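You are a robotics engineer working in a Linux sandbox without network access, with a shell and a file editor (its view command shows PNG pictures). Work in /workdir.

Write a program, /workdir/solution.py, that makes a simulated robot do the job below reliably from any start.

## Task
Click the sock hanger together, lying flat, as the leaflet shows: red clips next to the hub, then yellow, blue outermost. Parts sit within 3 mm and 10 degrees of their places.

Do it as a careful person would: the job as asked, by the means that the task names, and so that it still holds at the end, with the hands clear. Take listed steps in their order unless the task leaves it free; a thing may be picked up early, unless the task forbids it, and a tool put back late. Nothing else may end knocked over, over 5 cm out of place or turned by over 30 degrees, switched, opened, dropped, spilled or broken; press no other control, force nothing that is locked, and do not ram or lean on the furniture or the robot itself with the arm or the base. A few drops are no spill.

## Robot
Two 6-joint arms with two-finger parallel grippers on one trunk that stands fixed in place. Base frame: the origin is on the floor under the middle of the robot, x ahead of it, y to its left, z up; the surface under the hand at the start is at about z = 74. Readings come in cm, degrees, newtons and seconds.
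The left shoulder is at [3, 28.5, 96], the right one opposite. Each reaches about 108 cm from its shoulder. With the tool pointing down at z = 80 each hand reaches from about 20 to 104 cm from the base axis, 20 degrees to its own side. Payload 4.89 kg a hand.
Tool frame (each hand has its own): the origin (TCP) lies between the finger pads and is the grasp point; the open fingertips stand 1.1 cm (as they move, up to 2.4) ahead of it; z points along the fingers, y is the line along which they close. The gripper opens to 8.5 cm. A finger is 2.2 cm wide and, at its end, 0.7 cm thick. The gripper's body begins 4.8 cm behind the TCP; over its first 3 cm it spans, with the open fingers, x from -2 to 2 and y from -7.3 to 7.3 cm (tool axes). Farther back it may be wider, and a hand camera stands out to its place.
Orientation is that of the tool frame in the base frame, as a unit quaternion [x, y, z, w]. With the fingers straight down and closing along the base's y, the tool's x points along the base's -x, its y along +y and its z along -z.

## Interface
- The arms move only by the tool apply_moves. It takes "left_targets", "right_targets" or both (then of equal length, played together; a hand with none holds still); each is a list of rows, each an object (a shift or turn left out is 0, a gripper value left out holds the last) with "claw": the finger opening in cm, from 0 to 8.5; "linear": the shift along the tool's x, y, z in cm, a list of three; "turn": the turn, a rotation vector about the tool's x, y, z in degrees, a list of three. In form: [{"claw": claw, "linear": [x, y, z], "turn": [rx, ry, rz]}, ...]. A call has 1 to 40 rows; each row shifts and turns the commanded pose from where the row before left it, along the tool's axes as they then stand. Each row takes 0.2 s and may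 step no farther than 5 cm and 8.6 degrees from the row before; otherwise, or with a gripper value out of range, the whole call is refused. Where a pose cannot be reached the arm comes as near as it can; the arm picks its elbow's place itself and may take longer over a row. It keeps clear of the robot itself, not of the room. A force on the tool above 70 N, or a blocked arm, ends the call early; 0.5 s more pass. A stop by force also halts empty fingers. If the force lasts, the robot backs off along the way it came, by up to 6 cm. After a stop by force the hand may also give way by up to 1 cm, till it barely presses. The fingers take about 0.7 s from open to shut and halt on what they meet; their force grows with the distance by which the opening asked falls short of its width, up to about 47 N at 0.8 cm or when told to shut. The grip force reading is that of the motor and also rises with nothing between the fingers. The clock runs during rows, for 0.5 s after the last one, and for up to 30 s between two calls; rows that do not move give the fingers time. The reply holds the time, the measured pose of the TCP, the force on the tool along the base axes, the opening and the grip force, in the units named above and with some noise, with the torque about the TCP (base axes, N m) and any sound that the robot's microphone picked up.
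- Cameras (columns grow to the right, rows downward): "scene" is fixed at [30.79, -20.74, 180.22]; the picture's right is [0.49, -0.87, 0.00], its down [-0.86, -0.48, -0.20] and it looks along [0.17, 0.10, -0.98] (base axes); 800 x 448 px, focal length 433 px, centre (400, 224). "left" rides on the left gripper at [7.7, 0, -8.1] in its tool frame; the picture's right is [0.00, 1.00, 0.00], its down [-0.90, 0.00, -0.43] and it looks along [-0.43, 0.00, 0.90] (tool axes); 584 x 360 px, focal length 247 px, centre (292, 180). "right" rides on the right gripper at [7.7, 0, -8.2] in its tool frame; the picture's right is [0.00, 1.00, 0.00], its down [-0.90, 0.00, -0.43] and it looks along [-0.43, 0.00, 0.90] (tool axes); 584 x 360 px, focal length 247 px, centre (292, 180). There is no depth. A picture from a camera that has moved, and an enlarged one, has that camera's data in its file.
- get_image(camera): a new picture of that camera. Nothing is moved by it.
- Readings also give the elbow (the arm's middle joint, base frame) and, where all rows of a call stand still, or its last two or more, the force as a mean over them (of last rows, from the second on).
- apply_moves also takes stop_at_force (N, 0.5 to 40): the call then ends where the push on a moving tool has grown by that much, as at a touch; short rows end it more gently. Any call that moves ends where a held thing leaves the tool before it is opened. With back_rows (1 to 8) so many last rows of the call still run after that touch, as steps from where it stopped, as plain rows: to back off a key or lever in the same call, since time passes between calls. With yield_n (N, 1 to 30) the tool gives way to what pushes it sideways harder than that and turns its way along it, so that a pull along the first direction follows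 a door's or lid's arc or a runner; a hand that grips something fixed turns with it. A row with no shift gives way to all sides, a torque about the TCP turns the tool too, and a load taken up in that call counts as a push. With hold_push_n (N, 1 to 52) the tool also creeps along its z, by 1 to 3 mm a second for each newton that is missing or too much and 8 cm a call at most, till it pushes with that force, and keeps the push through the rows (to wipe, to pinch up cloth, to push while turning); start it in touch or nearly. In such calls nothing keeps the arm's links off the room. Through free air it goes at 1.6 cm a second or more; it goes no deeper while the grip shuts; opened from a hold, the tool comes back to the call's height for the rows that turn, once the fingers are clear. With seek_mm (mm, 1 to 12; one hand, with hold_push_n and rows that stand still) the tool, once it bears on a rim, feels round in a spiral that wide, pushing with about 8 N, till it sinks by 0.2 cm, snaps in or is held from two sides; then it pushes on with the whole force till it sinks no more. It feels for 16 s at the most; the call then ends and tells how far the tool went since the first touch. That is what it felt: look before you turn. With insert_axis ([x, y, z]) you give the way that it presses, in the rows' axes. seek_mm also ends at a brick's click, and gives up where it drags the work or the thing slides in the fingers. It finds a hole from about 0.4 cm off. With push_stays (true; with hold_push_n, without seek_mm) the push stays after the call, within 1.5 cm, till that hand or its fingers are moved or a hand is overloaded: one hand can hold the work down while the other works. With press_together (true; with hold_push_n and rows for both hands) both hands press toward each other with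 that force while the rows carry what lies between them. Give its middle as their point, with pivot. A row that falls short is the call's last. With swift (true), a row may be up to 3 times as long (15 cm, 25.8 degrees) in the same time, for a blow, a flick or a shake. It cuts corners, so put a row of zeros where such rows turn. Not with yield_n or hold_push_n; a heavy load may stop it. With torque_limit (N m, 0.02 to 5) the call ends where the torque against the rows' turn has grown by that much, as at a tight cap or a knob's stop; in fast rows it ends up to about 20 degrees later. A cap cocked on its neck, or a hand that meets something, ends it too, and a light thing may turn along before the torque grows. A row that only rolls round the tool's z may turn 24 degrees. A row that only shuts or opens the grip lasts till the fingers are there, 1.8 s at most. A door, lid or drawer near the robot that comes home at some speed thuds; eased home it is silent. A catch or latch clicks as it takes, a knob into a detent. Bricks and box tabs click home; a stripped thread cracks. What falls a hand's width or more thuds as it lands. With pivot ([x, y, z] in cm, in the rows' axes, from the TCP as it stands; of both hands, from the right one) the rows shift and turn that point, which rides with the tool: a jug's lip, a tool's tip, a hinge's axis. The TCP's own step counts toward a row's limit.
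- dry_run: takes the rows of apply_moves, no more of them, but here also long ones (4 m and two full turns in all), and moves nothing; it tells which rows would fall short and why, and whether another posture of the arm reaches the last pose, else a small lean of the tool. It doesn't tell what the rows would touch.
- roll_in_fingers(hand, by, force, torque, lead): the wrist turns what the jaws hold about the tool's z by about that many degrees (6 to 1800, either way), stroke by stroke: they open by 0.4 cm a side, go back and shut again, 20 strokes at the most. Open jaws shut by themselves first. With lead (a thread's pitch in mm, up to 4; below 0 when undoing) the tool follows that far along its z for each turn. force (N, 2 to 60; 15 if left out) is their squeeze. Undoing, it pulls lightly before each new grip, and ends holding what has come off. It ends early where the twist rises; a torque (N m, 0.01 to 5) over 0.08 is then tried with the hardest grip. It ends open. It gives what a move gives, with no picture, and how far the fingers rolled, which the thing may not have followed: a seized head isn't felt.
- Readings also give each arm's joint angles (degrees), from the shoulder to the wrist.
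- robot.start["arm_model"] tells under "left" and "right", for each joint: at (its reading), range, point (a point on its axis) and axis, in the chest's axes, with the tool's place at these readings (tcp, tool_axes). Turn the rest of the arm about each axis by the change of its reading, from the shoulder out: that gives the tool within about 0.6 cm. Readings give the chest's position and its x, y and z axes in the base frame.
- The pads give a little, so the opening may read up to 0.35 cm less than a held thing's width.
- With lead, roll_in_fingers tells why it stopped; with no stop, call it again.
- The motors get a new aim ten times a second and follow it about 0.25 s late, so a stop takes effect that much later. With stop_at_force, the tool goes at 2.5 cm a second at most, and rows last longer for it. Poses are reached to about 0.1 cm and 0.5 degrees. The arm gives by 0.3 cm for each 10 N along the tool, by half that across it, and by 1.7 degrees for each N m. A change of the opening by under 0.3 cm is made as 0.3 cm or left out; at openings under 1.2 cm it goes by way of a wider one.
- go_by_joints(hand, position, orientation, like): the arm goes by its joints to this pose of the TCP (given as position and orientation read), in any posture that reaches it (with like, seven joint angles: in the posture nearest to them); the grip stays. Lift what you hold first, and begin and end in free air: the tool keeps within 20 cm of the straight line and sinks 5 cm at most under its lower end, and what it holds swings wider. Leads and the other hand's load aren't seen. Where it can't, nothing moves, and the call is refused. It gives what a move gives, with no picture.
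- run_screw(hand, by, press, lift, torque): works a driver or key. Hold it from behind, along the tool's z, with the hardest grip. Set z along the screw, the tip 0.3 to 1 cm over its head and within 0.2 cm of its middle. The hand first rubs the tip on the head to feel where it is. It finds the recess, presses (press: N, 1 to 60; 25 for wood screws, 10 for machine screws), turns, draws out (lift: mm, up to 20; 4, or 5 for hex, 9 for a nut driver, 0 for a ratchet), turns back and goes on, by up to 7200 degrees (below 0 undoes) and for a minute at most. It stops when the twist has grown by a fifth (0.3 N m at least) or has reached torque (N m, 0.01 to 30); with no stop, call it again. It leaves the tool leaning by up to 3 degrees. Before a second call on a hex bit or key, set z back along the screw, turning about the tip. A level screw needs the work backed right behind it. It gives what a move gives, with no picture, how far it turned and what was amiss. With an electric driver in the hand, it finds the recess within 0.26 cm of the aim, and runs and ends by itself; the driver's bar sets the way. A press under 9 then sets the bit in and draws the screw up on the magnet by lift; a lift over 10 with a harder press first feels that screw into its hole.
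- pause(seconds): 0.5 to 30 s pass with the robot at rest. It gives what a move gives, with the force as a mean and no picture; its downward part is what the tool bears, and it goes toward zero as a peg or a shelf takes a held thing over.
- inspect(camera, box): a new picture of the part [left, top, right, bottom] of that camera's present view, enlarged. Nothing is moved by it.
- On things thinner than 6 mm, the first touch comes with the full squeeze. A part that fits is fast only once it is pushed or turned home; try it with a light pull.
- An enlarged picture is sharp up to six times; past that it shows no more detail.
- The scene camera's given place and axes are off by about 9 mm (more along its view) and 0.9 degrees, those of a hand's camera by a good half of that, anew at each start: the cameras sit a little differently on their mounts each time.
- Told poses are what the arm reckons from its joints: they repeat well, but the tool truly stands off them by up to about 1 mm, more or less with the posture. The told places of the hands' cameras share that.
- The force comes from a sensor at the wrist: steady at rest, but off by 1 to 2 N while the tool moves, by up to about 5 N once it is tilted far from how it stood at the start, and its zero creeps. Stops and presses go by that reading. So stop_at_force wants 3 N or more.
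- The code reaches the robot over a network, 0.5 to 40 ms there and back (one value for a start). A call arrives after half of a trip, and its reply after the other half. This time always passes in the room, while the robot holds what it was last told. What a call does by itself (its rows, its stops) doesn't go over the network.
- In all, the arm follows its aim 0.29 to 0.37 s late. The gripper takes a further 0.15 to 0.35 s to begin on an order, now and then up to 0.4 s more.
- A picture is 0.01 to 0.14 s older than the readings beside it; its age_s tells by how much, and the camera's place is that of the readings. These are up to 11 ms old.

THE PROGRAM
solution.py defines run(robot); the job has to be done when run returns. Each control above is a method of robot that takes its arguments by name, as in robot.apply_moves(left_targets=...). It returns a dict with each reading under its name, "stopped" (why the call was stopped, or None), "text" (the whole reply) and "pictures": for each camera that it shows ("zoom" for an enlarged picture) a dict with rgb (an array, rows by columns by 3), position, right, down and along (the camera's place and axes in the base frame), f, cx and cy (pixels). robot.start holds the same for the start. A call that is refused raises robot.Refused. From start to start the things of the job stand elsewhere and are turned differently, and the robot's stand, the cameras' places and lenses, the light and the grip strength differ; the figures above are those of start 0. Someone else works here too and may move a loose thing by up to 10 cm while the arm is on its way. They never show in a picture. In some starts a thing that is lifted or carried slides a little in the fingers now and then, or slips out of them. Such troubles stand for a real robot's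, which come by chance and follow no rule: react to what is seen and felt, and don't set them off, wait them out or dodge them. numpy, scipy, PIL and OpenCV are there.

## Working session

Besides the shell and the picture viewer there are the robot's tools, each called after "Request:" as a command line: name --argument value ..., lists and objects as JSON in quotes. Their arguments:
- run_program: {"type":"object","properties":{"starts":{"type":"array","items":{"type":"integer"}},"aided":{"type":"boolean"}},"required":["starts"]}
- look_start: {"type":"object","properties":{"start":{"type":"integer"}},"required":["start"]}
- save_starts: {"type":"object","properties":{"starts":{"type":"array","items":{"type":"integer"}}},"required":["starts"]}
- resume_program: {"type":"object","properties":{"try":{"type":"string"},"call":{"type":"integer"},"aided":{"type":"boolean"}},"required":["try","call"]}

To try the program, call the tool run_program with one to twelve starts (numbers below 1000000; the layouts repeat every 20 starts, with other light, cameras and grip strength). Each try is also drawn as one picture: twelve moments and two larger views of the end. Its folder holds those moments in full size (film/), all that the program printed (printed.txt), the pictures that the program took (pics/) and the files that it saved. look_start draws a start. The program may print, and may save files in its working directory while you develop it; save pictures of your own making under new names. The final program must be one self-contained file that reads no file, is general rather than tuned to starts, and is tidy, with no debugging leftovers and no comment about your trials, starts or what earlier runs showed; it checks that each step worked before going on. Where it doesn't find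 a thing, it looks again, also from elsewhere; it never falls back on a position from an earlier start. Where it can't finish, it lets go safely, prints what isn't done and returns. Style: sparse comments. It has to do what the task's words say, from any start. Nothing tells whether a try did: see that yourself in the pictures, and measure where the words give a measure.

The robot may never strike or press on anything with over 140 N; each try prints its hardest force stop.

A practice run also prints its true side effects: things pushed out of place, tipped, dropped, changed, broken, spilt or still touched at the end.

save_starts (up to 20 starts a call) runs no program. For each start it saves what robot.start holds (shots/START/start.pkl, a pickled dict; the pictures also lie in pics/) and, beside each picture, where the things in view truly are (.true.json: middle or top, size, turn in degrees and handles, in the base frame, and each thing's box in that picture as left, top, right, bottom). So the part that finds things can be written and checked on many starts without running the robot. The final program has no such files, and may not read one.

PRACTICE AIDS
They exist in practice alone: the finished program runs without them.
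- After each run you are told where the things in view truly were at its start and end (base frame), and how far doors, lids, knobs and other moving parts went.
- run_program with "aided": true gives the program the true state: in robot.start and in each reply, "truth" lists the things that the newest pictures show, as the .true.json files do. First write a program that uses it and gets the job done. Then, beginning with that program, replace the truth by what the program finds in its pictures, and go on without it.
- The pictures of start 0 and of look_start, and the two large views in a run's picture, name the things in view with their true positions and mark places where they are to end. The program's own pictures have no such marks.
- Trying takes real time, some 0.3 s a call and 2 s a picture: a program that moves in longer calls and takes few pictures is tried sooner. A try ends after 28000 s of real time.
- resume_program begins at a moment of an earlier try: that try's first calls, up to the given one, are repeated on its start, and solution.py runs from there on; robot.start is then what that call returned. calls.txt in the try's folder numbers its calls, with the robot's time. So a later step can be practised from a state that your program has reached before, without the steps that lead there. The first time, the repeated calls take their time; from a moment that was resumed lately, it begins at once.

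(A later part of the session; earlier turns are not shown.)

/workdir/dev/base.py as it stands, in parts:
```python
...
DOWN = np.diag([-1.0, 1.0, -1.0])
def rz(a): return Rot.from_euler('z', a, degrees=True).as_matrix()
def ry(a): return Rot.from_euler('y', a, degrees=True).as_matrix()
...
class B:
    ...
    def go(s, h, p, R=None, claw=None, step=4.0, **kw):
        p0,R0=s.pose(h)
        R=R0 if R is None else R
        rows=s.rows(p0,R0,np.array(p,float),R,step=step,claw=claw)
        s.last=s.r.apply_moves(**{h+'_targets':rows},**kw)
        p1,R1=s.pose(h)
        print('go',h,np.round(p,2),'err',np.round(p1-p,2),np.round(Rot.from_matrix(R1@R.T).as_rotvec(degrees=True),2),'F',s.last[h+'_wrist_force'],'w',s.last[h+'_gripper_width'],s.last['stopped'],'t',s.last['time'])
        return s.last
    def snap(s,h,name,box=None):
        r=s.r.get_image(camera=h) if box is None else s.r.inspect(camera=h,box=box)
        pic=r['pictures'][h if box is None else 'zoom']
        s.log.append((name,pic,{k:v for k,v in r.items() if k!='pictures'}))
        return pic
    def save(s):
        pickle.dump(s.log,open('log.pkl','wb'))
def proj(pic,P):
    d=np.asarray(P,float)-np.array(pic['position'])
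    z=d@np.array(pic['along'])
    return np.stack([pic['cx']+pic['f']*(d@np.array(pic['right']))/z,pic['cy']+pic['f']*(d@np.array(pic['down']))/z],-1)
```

Request:
run_program --starts '[3]' --aided true

```text
start 3: the program ran to its end; ended at 8 s after 19 calls; force stops 0; side effects: none; picture: runs/003_start3/film.png
truly, at the start (base frame, cm): hanger hub middle [56.1, 5.8, 75.0], turned -95.0 degrees; left hanger arm middle [51.7, 46.0, 75.2], turned 0.0 degrees; right hanger arm middle [51.3, 40.6, 75.2], turned 0.0 degrees; hanger hook middle [57.4, 34.7, 75.2], turned -90.0 degrees; hub cover middle [44.0, 34.8, 75.0], turned -90.0 degrees; red sock clip middle [59.2, -17.3, 75.1], turned -91.0 degrees; yellow sock clip middle [46.1, -27.4, 75.1], turned -91.0 degrees; blue sock clip middle [46.1, -22.2, 75.1], turned -91.0 degrees; red sock clip middle [59.0, -27.7, 75.1], turned -91.0 degrees; yellow sock clip middle [46.2, -17.0, 75.1], turned -91.0 degrees; blue sock clip middle [59.1, -22.5, 75.1], turned -91.0 degrees; grey clip tray middle [51.4, -22.3, 74.5], turned -91.0 degrees; grey arm tray middle [51.5, 40.0, 74.5], turned -90.0 degrees; sock hanger leaflet middle [82.7, 3.5, 87.3], turned -91.0 degrees
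truly, at the end (base frame, cm): hanger hub middle [56.1, 5.8, 75.0], turned -95.0 degrees; hanger hook middle [57.4, 34.7, 75.2], turned -90.0 degrees; red sock clip middle [59.2, -17.3, 75.1], turned -91.0 degrees; yellow sock clip middle [46.1, -27.4, 75.1], turned -91.0 degrees; blue sock clip middle [46.1, -22.2, 75.1], turned -91.0 degrees; red sock clip middle [59.0, -27.7, 75.1], turned -91.0 degrees; yellow sock clip middle [46.2, -17.0, 75.1], turned -91.0 degrees; blue sock clip middle [59.1, -22.5, 75.1], turned -91.0 degrees; sock hanger leaflet middle [82.7, 3.5, 87.3], turned -91.0 degrees; grey clip tray middle [51.4, -22.3, 74.5], turned -91.0 degrees; grey arm tray middle [51.5, 40.0, 74.5], turned -90.0 degrees
'tilt': 0, 'foot_top_z': [74.5, 75.7]}, {'name': 'grey clip tray', 'centre': [51.4, -22.3, 74.5], 'size': [19.0, 28.0, 1.1], 'yaw': -91.0, 'tilt': 0, 'foot_top_z': [74.0, 75.1]}, {'name': 'grey arm tray', 'centre': [51.5, 40.0, 74.5], 'size': [19.0, 28.0, 1.1], 'yaw': -90.0, 'tilt': 0, 'foot_top_z': [74.0, 75.1]}, {'name': 'sock hanger leaflet', 'centre': [82.7, 3.5, 87.3], 'size': [42.0, 19.3, 26.5], 'yaw': -91.0, 'tilt': 0, 'foot_top_z': [74.0, 100.5]}]
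go right [ 50 -40 108] err [-0.05  0.03  0.04] [ 0.23 -0.11  0.  ] F [0.0, 0.5, 0.0] w 8.51 None t 2.0
go left [ 60.7   3.5 104. ] err [-0.02 -0.02 -0.04] [0.4  0.18 0.32] F [0.3, -0.4, -0.5] w 8.51 None t 3.6
time: 3.6
left_position: [60.68, 3.48, 103.96]
left_orientation: [-0.002, 0.977, 0.004, 0.215]
left_wrist_force: [0.3, -0.4, -0.5]
left_moment: [0.01, 0.04, 0.01]
left_gripper_width: 8.51
left_finger_force: 0.0
left_joint angles: [27.9, 16.2, 0.0, 95.8, 133.9, 101.7, 25.8]
left_elbow: [16.1, 35.8, 136.83]
right_position: [49.96, -40.0, 108.02]
right_orientation: [0.0, 1.0, 0.0, 0.0]
right_wrist_force: [0.1, -0.3, 0.2]
right_moment: [0.04, 0.02, 0.02]
right_gripper_width: 8.51
right_finger_force: 0.0
right_joint angles: [-15.1, -9.3, 0.0, 107.7, 98.4, 90.0, -15.1]
right_elbow: [-0.41, -39.52, 137.88]
left joints allow a turn about the tool's z of: [200.0, -150.0]
chest position: [0.01, 0.01, 96.0]
chest axes: [[1.0, 0.0, -0.0001], [0.0, 1.0, -0.0001], [0.0001, 0.0001, 1.0]]
dict_keys(['stopped', 'text', 'time', 'left_position', 'left_orientation', 'left_wrist_force', 'left_moment', 'left_gripper_width', 'left_finger_force', 'left_joint angles', 'left_elbow', 'right_position', 'right_orientation', 'right_wrist_force', 'right_moment', 'right_gripper_width', 'right_finger_force', 'right_joint angles', 'right_elbow', "left joints allow a turn about the tool's z of", 'chest position', 'chest axes', 'truth', 'pictures']) dict_keys([])
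{'position': array([ 50.2 ,   3.41, 108.25]), 'right': array([-0.0027,  1.    ,  0.0034]), 'down': array([ 0.6393, -0.001 ,  0.7689]), 'along': array([ 0.7689,  0.0042, -0.6393]), 'f': 888.7, 'cx': -186.8, 'cy': -72.0, 'age_s': 0.023, 'rgb': (360, 584, 3)}
go left [ 51.1   5.8 100. ] err [-0.02  0.09  0.  ] [-0.34 -0.23 -0.23] F [0.4, -0.1, 0.0] w 8.51 None t 5.1
go left [56.8  5.8 82.9] err [-0.01 -0.01 -0.05] [-0.11  0.23 -0.23] F [-0.1, -0.3, 0.2] w 8.51 None t 6.7
go left [59.66  5.8  80.4 ] err [-0.04  0.01  0.08] [ 0.25 -0.04  0.06] F [-0.1, 0.6, 0.1] w 8.51 None t 8.1
```

```bash
cd /workdir; ls runs/003_start3 runs/003_start3/*/; cat runs/003_start3/calls.txt | head -30; cat runs/003_start3/pics/*zoom.json | head -c 600
```

```text
runs/003_start3:
calls.txt
film
film.png
log.pkl
pics
printed.txt
solution.py

runs/003_start3/film/:
00_0s.png
01_0s.png
02_0s.png
03_5s.png
04_5s.png
05_5s.png
06_5s.png
07_5s.png
08_5s.png
09_8s.png
10_8s.png
11_8s.png

runs/003_start3/pics/:
000_left.json
000_left.png
000_right.json
000_right.png
000_scene.json
000_scene.png
003_left.json
003_left.png
004_zoom.json
004_zoom.png
005_zoom.json
005_zoom.png
006_zoom.json
006_zoom.png
007_zoom.json
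007_zoom.png
008_zoom.json
008_zoom.png
009_zoom.json
009_zoom.png
010_zoom.json
010_zoom.png
011_zoom.json
011_zoom.png
012_zoom.json
012_zoom.png
016_left.json
016_left.png
017_zoom.json
017_zoom.png
019_left.json
019_left.png
020_zoom.json
020_zoom.png
1 2.0 s apply_moves
2 3.6 s apply_moves
3 3.6 s get_image
4 3.6 s inspect
5 3.6 s inspect
6 3.6 s inspect
7 3.7 s inspect
8 3.7 s inspect
9 3.7 s inspect
10 3.7 s inspect
11 3.7 s inspect
12 3.7 s inspect
13 5.1 s apply_moves
14 6.7 s apply_moves
15 6.7 s get_image
16 6.7 s inspect
17 8.1 s apply_moves
18 8.1 s get_image
19 8.1 s inspect
{"position": [50.21, 3.42, 108.25], "right": [-0.0034, 1.0, 0.0043], "down": [0.6399, -0.0011, 0.7685], "along": [0.7684, 0.0053, -0.6398], "f": 888.7, "cx": 713.2, "cy": 540.0, "age_s": 0.023}{"position": [50.21, 3.42, 108.25], "right": [-0.0033, 1.0, 0.0042], "down": [0.6398, -0.0012, 0.7685], "along": [0.7685, 0.0051, -0.6398], "f": 888.7, "cx": 263.2, "cy": 540.0, "age_s": 0.033}{"position": [50.21, 3.41, 108.25], "right": [-0.0032, 1.0, 0.0041], "down": [0.6398, -0.0011, 0.7685], "along": [0.7685, 0.005, -0.6398], "f": 888.7, "cx": -186.8, "cy": 540.0, "age_s": 0.043}{"position": [50.2, 3
```

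View /workdir/runs/003_start3/pics/003_left.png

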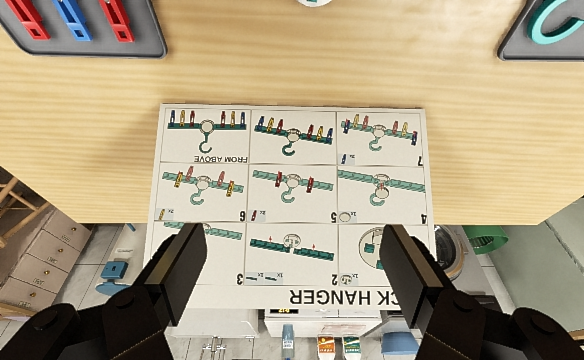

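```bash
cd /workdir; cat > dev/mont.py <<'E'
import sys
from PIL import Image
out=sys.argv[1]; cols=int(sys.argv[2]); rot=int(sys.argv[3]); fs=sys.argv[4:]
ims=[Image.open(f).convert('RGB').rotate(rot,expand=True) for f in fs]
w=max(i.width for i in ims); h=max(i.height for i in ims)
W=Image.new('RGB',(w*cols,h*((len(ims)+cols-1)//cols)))
for k,i in enumerate(ims): W.paste(i,((k%cols)*w,(k//cols)*h))
W.save(out)
E
cd runs/003_start3/pics; python3 ../../../dev/mont.py /tmp/m.png 3 180 $(ls 0{04,05,06,07,08,09,10,11,12}_zoom.png | sort -r); python3 ../../../dev/mont.py /tmp/m2.png 2 180 016_left.png 017_zoom.png 019_left.png 020_zoom.png
```

```text
(no output)
```

View /tmp/m.png

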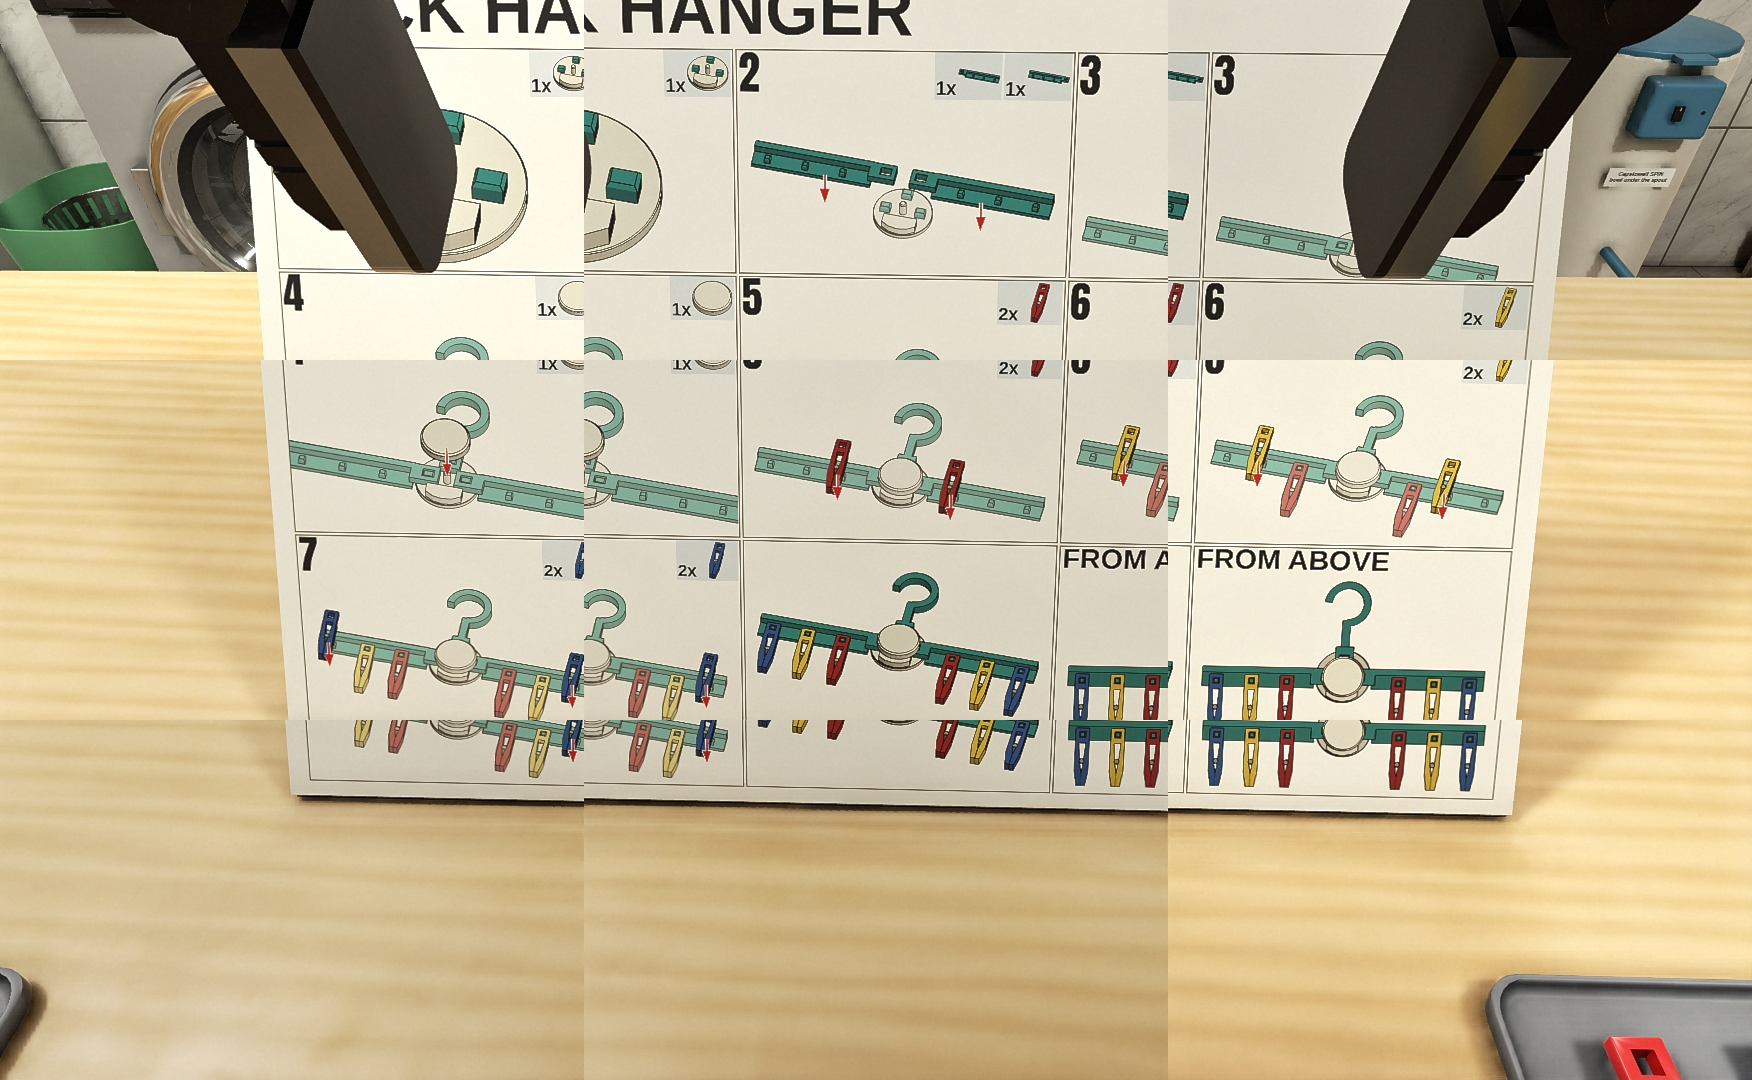

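View /tmp/m2.png

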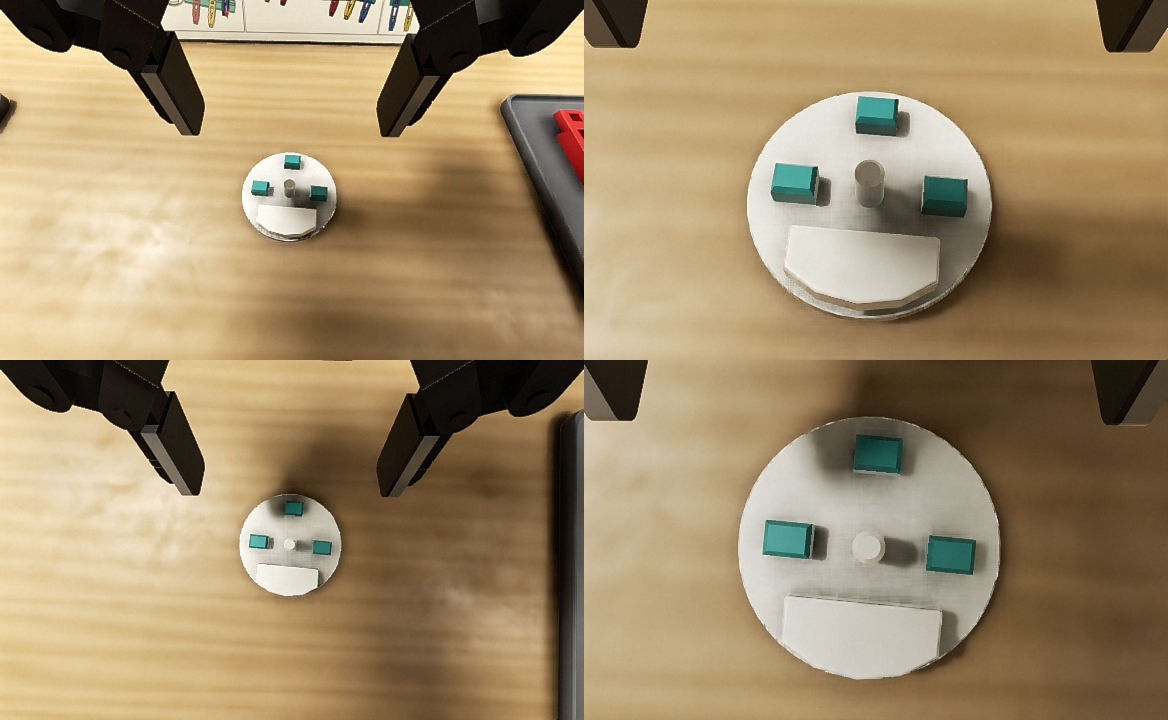

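```bash
cd /workdir; cat > dev/e2.py <<'E'
def run(robot):
    b=B(robot)
    T={}
    for t in robot.start['truth']: T.setdefault(t['name'],t)
    L=np.array(T['sock hanger leaflet']['centre']); H=np.array(T['hanger hub']['centre'])
    b.go('right',[50,-40,108])
    b.go('left',[L[0]-22,L[1],104],ry(-45)@DOWN)
    pic=b.snap('left','leaf')
    def view(h,name,P,d,tilt,az=0,half=(4.5,3)):
        P=np.array(P,float)
        R=rz(az)@ry(tilt)@DOWN
        al=R@np.array([-0.43,0,0.903])
        cam=P-al*d
        b.go(h,cam-R@np.array([7.7,0,-8.1]),R)
        pic=b.snap(h,name)
        return pic
    def zoom(h,pic,name,P,w=98):
        u=proj(pic,P); hh=w*360/584
        b.snap(h,name,[int(u[0]-w/2),int(u[1]-hh/2),int(u[0]+w/2),int(u[1]+hh/2)])
    for (x0,y0) in [(150,130),(250,130),(350,130),(150,70),(250,70),(350,70)]:
        b.snap('left','leafz',[x0,y0,x0+110,y0+70])
    b.go('left',[H[0]-5,30,100],DOWN)
    for tilt,az in [(25.5,0),(-20,0),(-20,80)]:
        for nm,offs in [('right hanger arm',[-6,0,6]),('hanger hook',[-3,3]),('hub cover',[0])]:
            C=np.array(T[nm]['centre'])
            for o in offs:
                P=C+[o,0,0]
                pic=view('left',nm,P,20,tilt,az)
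                zoom('left',pic,nm+'z',P,130)
        b.go('left',[H[0]-5,35,100],DOWN)
    for tilt,az in [(25.5,0),(-20,0),(-20,-80)]:
        C=np.array(T['red sock clip']['centre'])
        pic=view('right','clip',C,20,tilt,az)
        zoom('right',pic,'clipz',C,180)
        zoom('right',pic,'clipz',C+[2.8,0,0],98)
        b.go('right',[H[0]-5,-25,100],DOWN)
    b.go('right',[50,-40,108])
    for tilt,az in [(25.5,0),(-30,0),(-30,-70)]:
        pic=view('left','hub',H,20,tilt,az)
        zoom('left',pic,'hubz',H,150)
        b.go('left',[H[0]-5,H[1],100],DOWN)
    b.save()
E
cat dev/base.py dev/e2.py > solution.py
```

```text
(no output)
```

Request:
run_program --starts '[3]' --aided true

```text
start 3: the program ran to its end; ended at 66 s after 95 calls; force stops 0; side effects: none; picture: runs/004_start3/film.png
truly, at the start (base frame, cm): hanger hub middle [56.1, 5.8, 75.0], turned -95.0 degrees; left hanger arm middle [51.7, 46.0, 75.2], turned 0.0 degrees; right hanger arm middle [51.3, 40.6, 75.2], turned 0.0 degrees; hanger hook middle [57.4, 34.7, 75.2], turned -90.0 degrees; hub cover middle [44.0, 34.8, 75.0], turned -90.0 degrees; red sock clip middle [59.2, -17.3, 75.1], turned -91.0 degrees; yellow sock clip middle [46.1, -27.4, 75.1], turned -91.0 degrees; blue sock clip middle [46.1, -22.2, 75.1], turned -91.0 degrees; red sock clip middle [59.0, -27.7, 75.1], turned -91.0 degrees; yellow sock clip middle [46.2, -17.0, 75.1], turned -91.0 degrees; blue sock clip middle [59.1, -22.5, 75.1], turned -91.0 degrees; grey clip tray middle [51.4, -22.3, 74.5], turned -91.0 degrees; grey arm tray middle [51.5, 40.0, 74.5], turned -90.0 degrees; sock hanger leaflet middle [82.7, 3.5, 87.3], turned -91.0 degrees
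truly, at the end (base frame, cm): hanger hub middle [56.1, 5.8, 75.0], turned -95.0 degrees; left hanger arm middle [51.7, 46.0, 75.2], turned 0.0 degrees; right hanger arm middle [51.3, 40.6, 75.2], turned 0.0 degrees; hanger hook middle [57.4, 34.7, 75.2], turned -90.0 degrees; hub cover middle [44.0, 34.8, 75.0], turned -90.0 degrees; red sock clip middle [59.2, -17.3, 75.1], turned -91.0 degrees; yellow sock clip middle [46.1, -27.4, 75.1], turned -91.0 degrees; blue sock clip middle [46.1, -22.2, 75.1], turned -91.0 degrees; red sock clip middle [59.0, -27.7, 75.1], turned -91.0 degrees; yellow sock clip middle [46.2, -17.0, 75.1], turned -91.0 degrees; blue sock clip middle [59.1, -22.5, 75.1], turned -91.0 degrees; sock hanger leaflet middle [82.7, 3.5, 87.3], turned -91.0 degrees; grey clip tray middle [51.4, -22.3, 74.5], turned -91.0 degrees; grey arm tray middle [51.5, 40.0, 74.5], turned -90.0 degrees
] err [ 0.02  0.   -0.01] [-0.04  0.08  0.23] F [0.2, -0.3, -0.3] w 8.51 None t 20.8
go left [39.75 34.8  84.05] err [ 0.02 -0.01 -0.07] [-0.13 -0.28  0.09] F [0.9, -0.1, -0.2] w 8.51 None t 22.4
go left [ 51.1  35.  100. ] err [ 0.01 -0.04  0.06] [ 0.11  0.   -0.23] F [0.1, 0.2, 0.1] w 8.51 None t 24.0
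go left [44.56 36.41 84.25] err [-0.09  0.01 -0.03] [-0.14 -0.    0.28] F [0.5, -0.1, 0.2] w 8.51 None t 26.8
go left [50.56 36.41 84.25] err [ 0.09 -0.03  0.02] [-0.19  0.33 -0.16] F [0.3, -0.2, 0.0] w 8.51 None t 27.8
go left [56.56 36.41 84.25] err [-0.01 -0.04  0.04] [ 0.34 -0.22  0.33] F [0.0, 0.3, 0.1] w 8.51 None t 28.8
go left [53.66 30.51 84.25] err [-0.09  0.07 -0.02] [-0.13  0.08 -0.2 ] F [0.4, 0.1, 0.1] w 8.51 None t 29.8
go left [59.66 30.51 84.25] err [0.1  0.05 0.02] [-0.12  0.07 -0.13] F [-0.3, -0.3, 0.2] w 8.51 None t 30.8
go left [43.26 30.61 84.05] err [-0.02 -0.08 -0.08] [-0.15 -0.11 -0.07] F [0.5, 0.1, -0.1] w 8.51 None t 33.3
go left [ 51.1  35.  100. ] err [ 0.   -0.09  0.03] [0.11 0.11 0.23] F [-0.3, 0.1, 0.1] w 8.51 None t 36.1
go right [ 62.68 -17.3   84.48] err [ 0.08 -0.02  0.01] [ 0.09  0.04 -0.14] F [-1.1, -0.1, -0.8] w 8.51 None t 39.3
go right [ 51.1 -25.  100. ] err [-0.04 -0.01 -0.06] [0.11 0.   0.11] F [-0.3, -0.1, 0.4] w 8.51 None t 42.0
go right [ 54.95 -17.3   84.15] err [ 0.   -0.03  0.05] [-0.09 -0.04 -0.13] F [1.0, -0.6, 0.3] w 8.51 None t 43.5
go right [ 51.1 -25.  100. ] err [-0.01 -0.02 -0.01] [ 0.11 -0.23  0.  ] F [0.3, 0.4, -0.5] w 8.51 None t 45.2
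go right [ 58.46 -13.11  84.15] err [-0.04  0.   -0.07] [-0.3   0.15  0.35] F [0.7, 0.0, -0.6] w 8.51 None t 48.1
go right [ 51.1 -25.  100. ] err [-0.03  0.01  0.05] [-0.11 -0.11 -0.34] F [0.5, 0.0, 0.1] w 8.51 None t 51.0
go right [ 50 -40 108] err [ 0.09 -0.1  -0.07] [ 0.34 -0.12  0.  ] F [0.4, 0.1, -0.4] w 8.51 None t 52.6
go left [59.58  5.8  84.38] err [-0.1   0.   -0.14] [ 0.04 -0.21 -0.36] F [-0.1, 0.6, 0.1] w 8.51 None t 55.1
go left [ 51.1   5.8 100. ] err [-0.03 -0.03  0.02] [0.11 0.11 0.  ] F [0.6, 0.0, -0.5] w 8.51 None t 56.7
go left [50.34  5.8  83.18] err [-0.04  0.01 -0.05] [0.19 0.09 0.17] F [0.8, -0.7, -0.3] w 8.51 None t 59.1
go left [ 51.1   5.8 100. ] err [-0.15  0.12  0.06] [-0.57 -0.11  0.11] F [0.0, 0.4, -0.5] w 8.51 None t 60.8
go left [54.13 11.21 83.18] err [0.09 0.07 0.08] [ 0.31 -0.09 -0.06] F [0.2, -0.4, -0.2] w 8.51 None t 63.3
go left [ 51.1   5.8 100. ] err [ 0.01 -0.04 -0.04] [ 0.11  0.   -0.11] F [0.1, 0.6, -0.4] w 8.51 None t 66.0
```

```bash
cd /workdir/runs/004_start3/pics; Z=($(ls *zoom.png)); echo ${#Z[@]}; python3 ../../../dev/mont.py /tmp/m.png 3 180 ${Z[5]} ${Z[4]} ${Z[3]} ${Z[2]} ${Z[1]} ${Z[0]}; python3 ../../../dev/mont.py /tmp/m2.png 3 180 ${Z[@]:6:12}; python3 ../../../dev/mont.py /tmp/m3.png 3 180 ${Z[@]:18:15}
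```

```text
33
```

View /tmp/m.png

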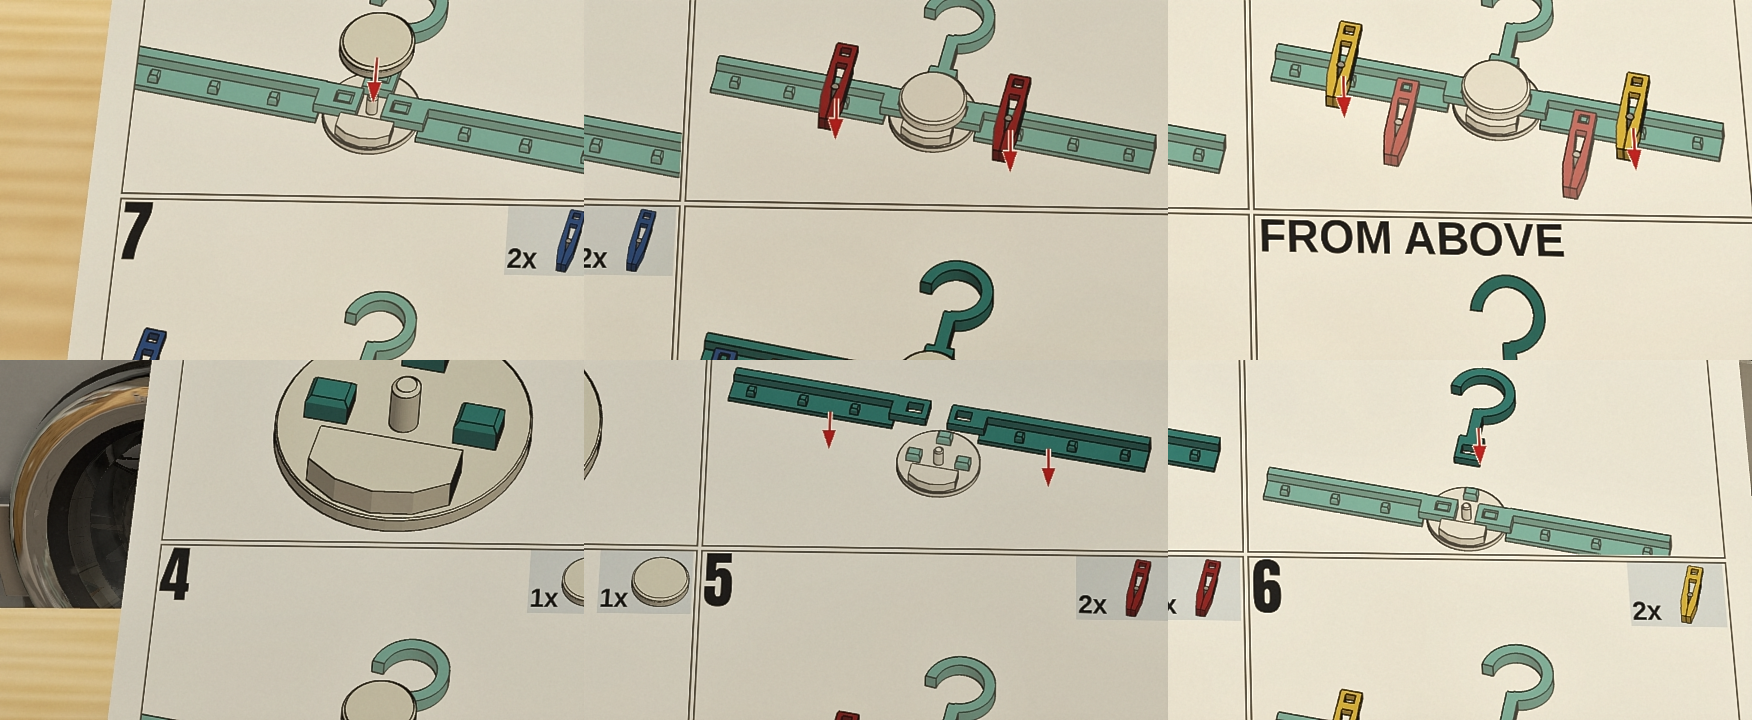

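View /tmp/m2.png

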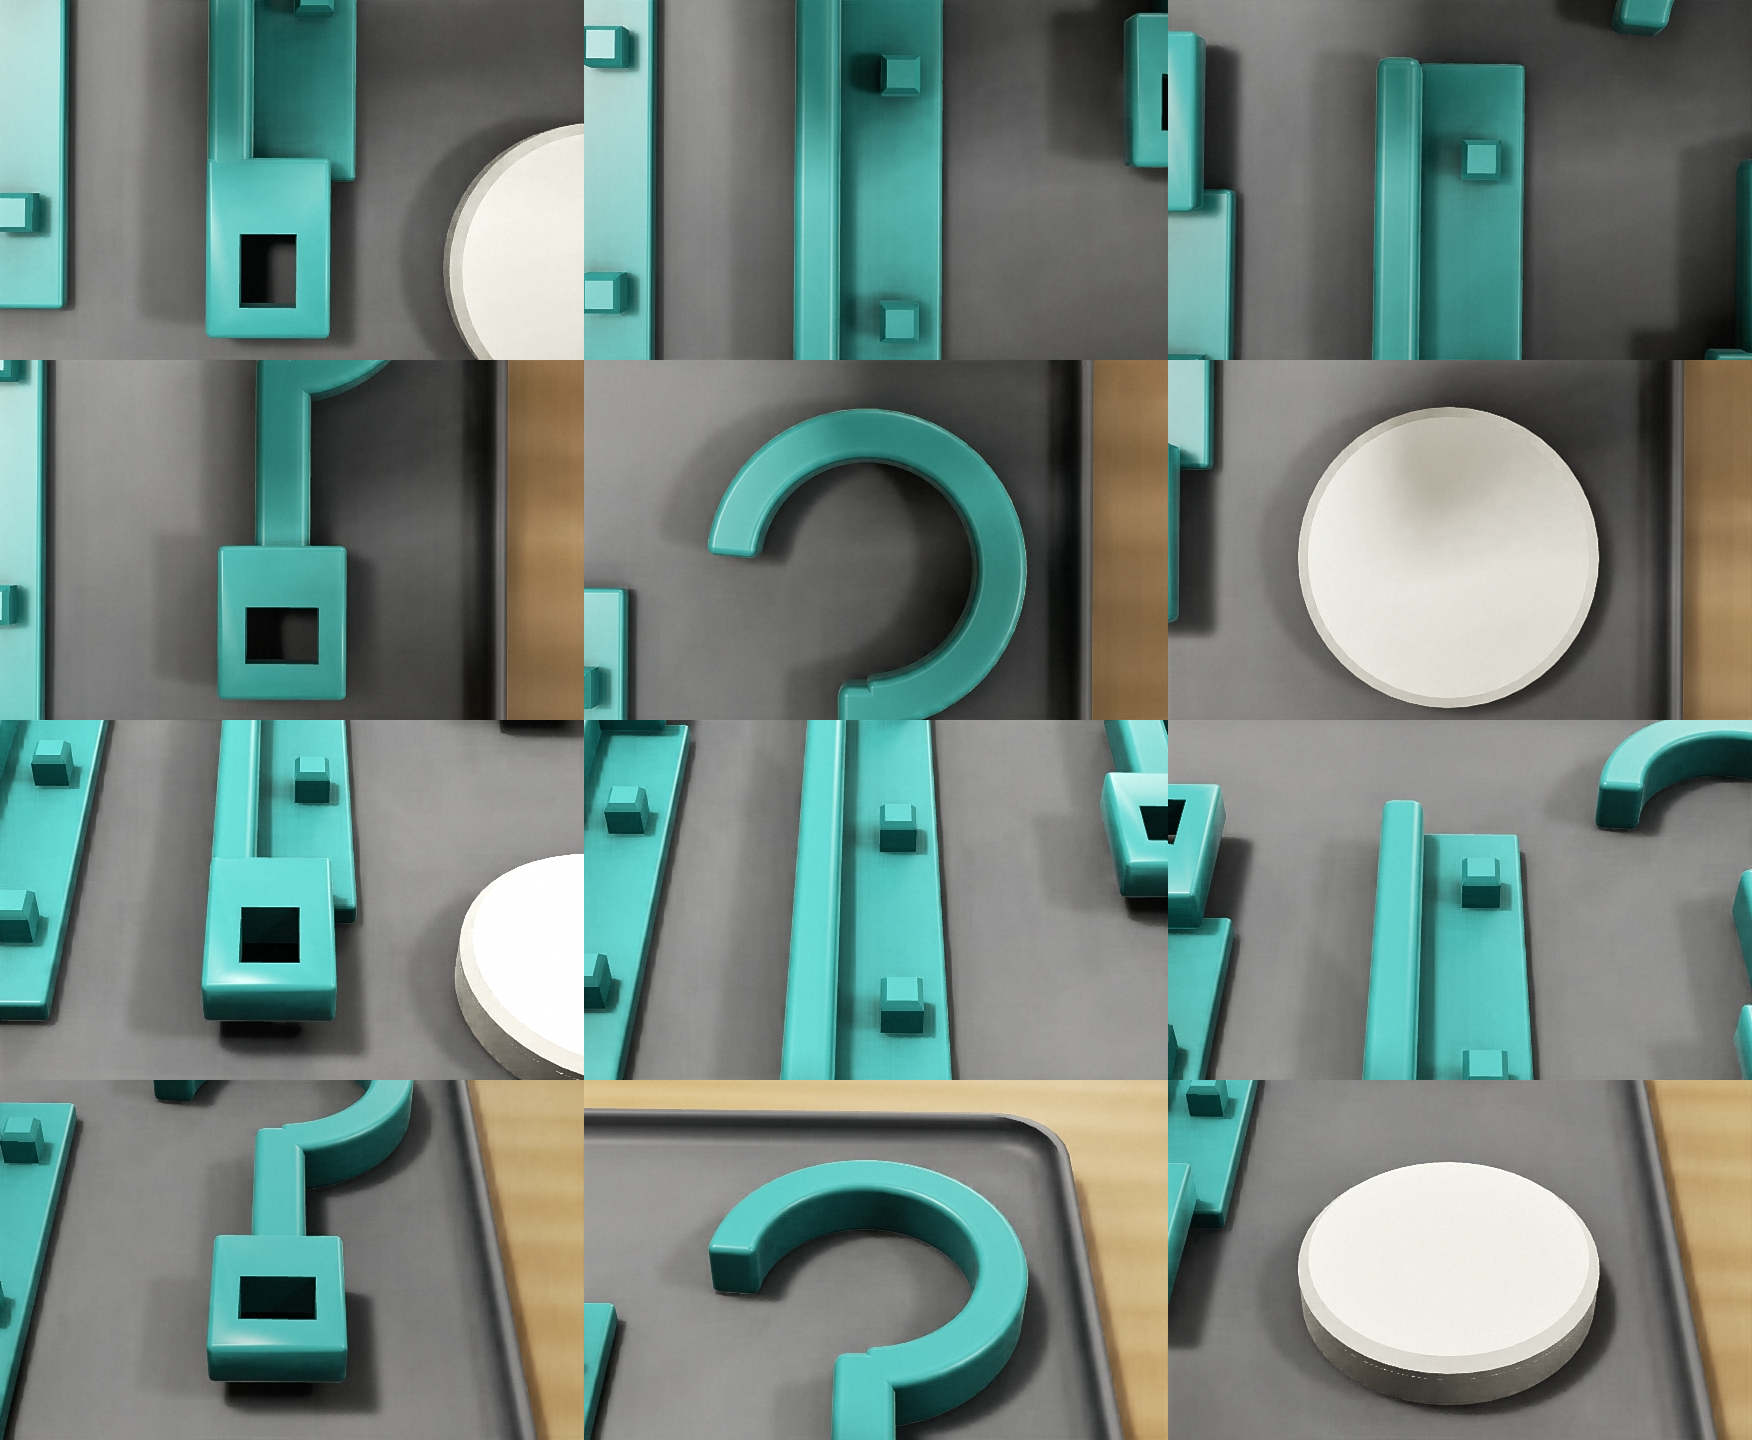

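View /tmp/m3.png

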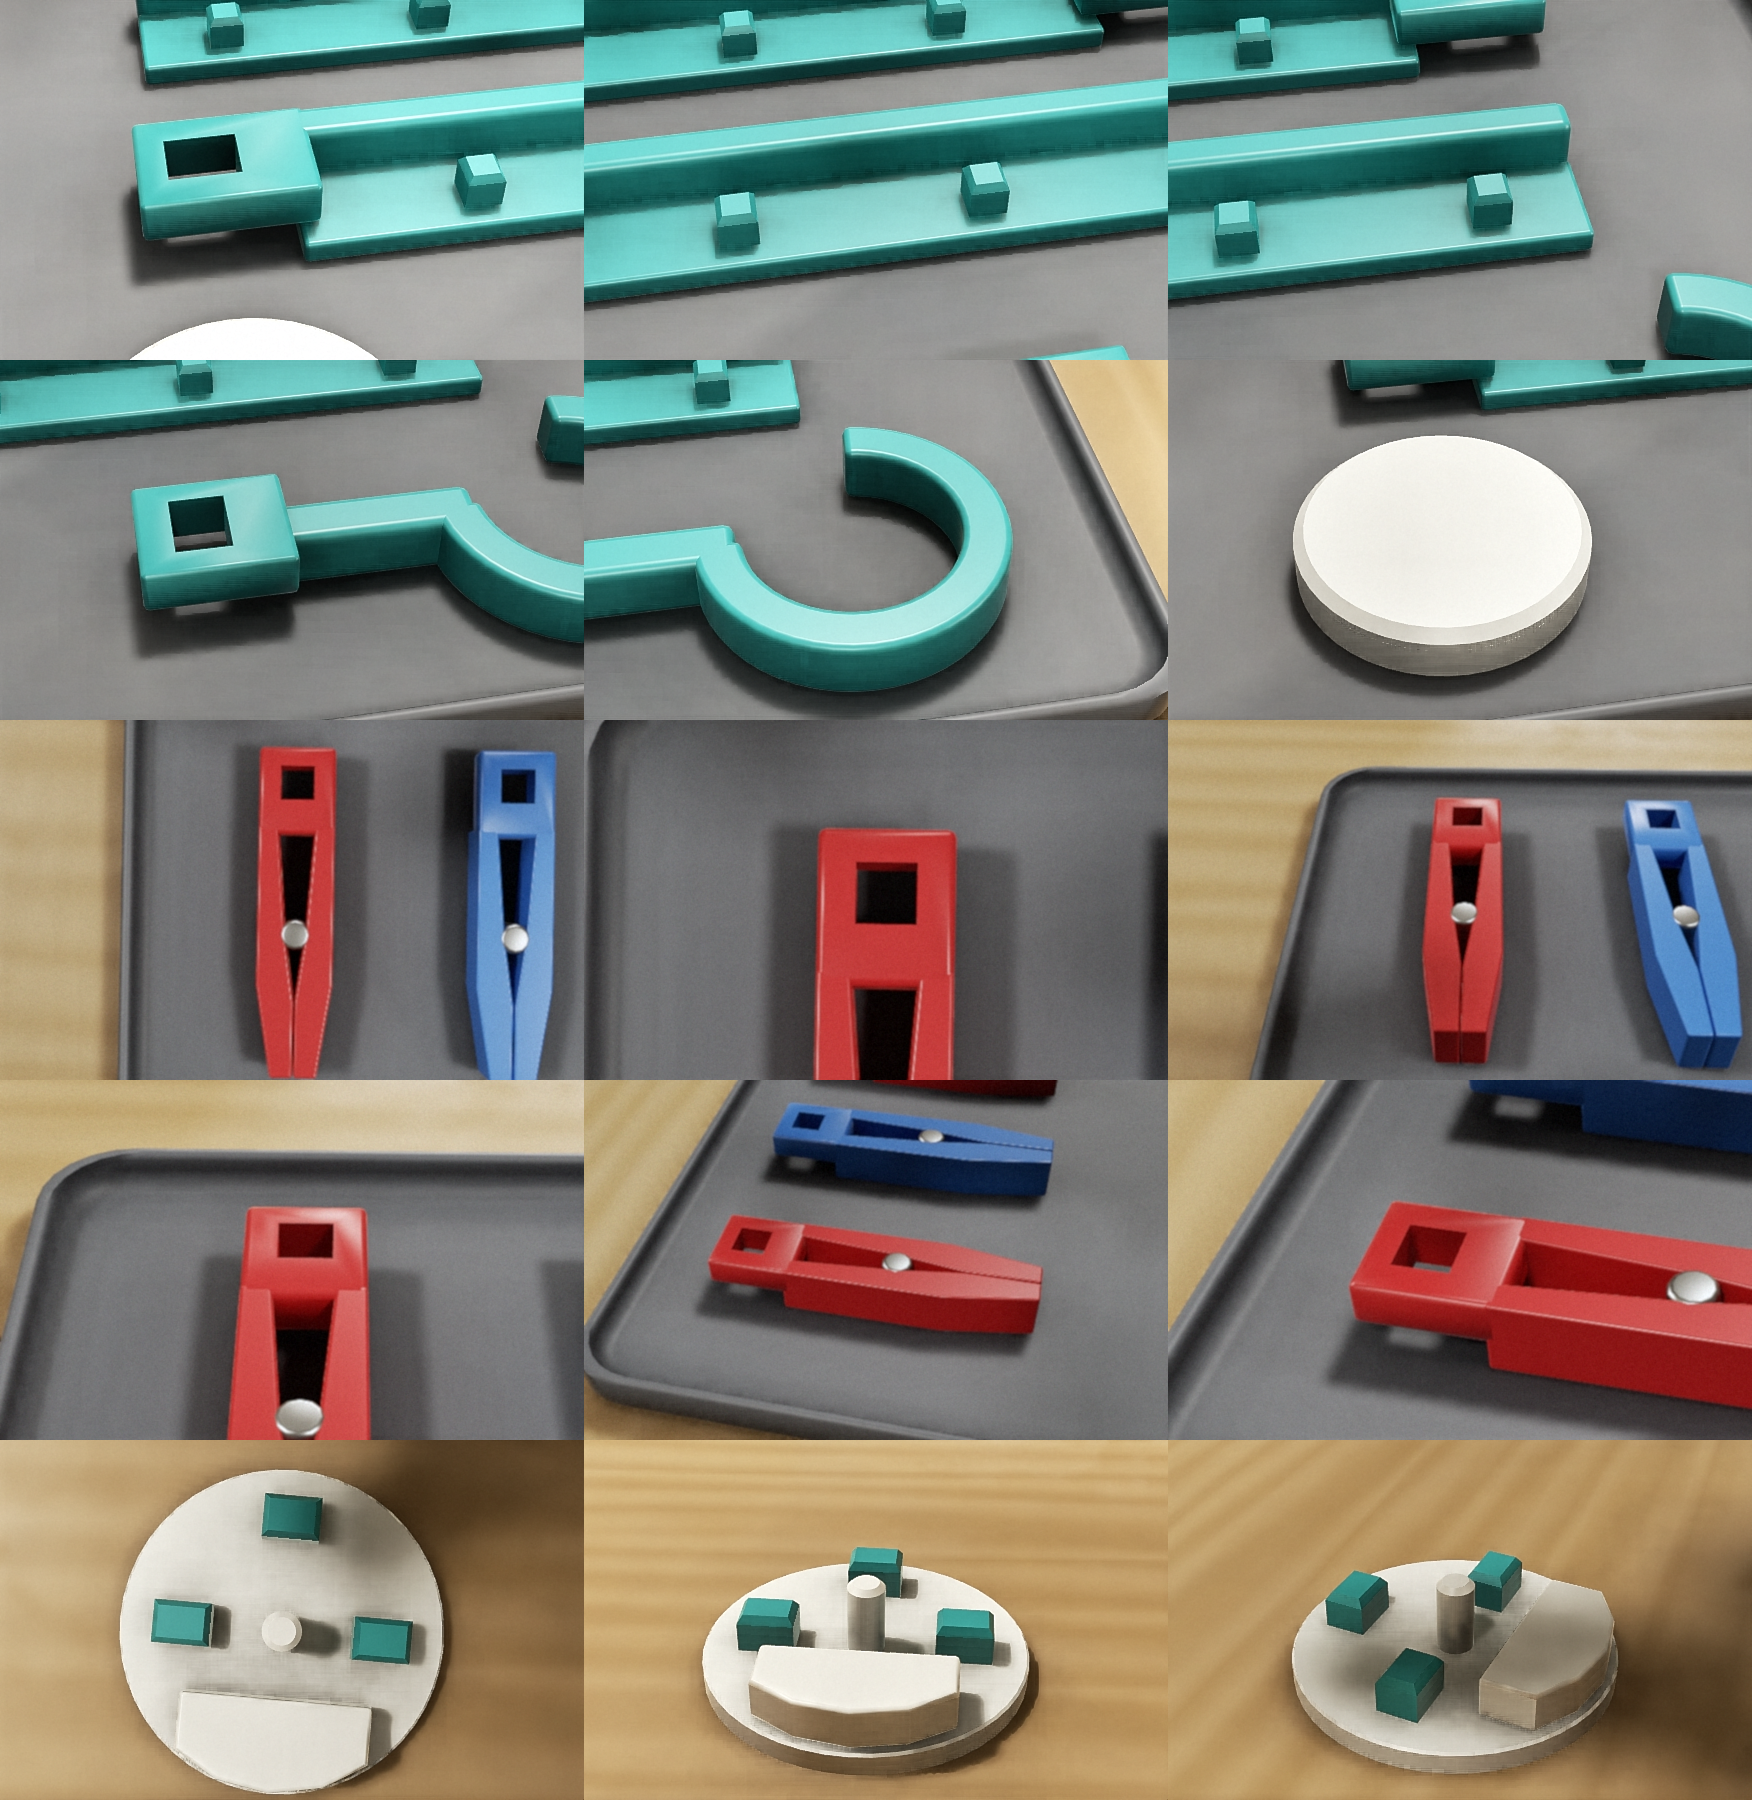

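```bash
cd /workdir; python3 - <<'E'
from PIL import Image
W=Image.new('RGB',(5*390,8*170))
for s in range(20):
    for j,c in enumerate(['left','right']):
        im=Image.open(f'shots/{s}/pics/000_{c}.png').crop((0,0,584,255)).resize((390,170),Image.LANCZOS).rotate(180)
        k=s+20*j
        W.paste(im,((k%5)*390,(k//5)*170))
W.save('/tmp/m.png')
import json
S=set()
for s in range(20):
    for c in ['scene','left','right']:
        for x in json.load(open(f'shots/{s}/pics/000_{c}.true.json'))['things']:
            S.add((x['name'],tuple(x['size']),tuple(x['foot_top_z'])))
for x in sorted(S): print(x)
E
```

```text
('blue sock clip', (1.8, 7.9, 1.2), (74.5, 75.7))
('grey arm tray', (19.0, 28.0, 1.1), (74.0, 75.1))
('grey clip tray', (19.0, 28.0, 1.1), (74.0, 75.1))
('hanger hook', (5.8, 11.2, 1.4), (74.5, 75.9))
('hanger hub', (7.0, 7.0, 2.1), (74.0, 76.1))
('hub cover', (5.4, 5.4, 1.0), (74.5, 75.5))
('left hanger arm', (17.0, 2.7, 1.4), (74.5, 75.9))
('red sock clip', (1.8, 7.9, 1.2), (74.5, 75.7))
('right hanger arm', (17.0, 2.7, 1.4), (74.5, 75.9))
('sock hanger leaflet', (42.0, 19.3, 26.5), (74.0, 100.5))
('yellow sock clip', (1.8, 7.9, 1.2), (74.5, 75.7))
```

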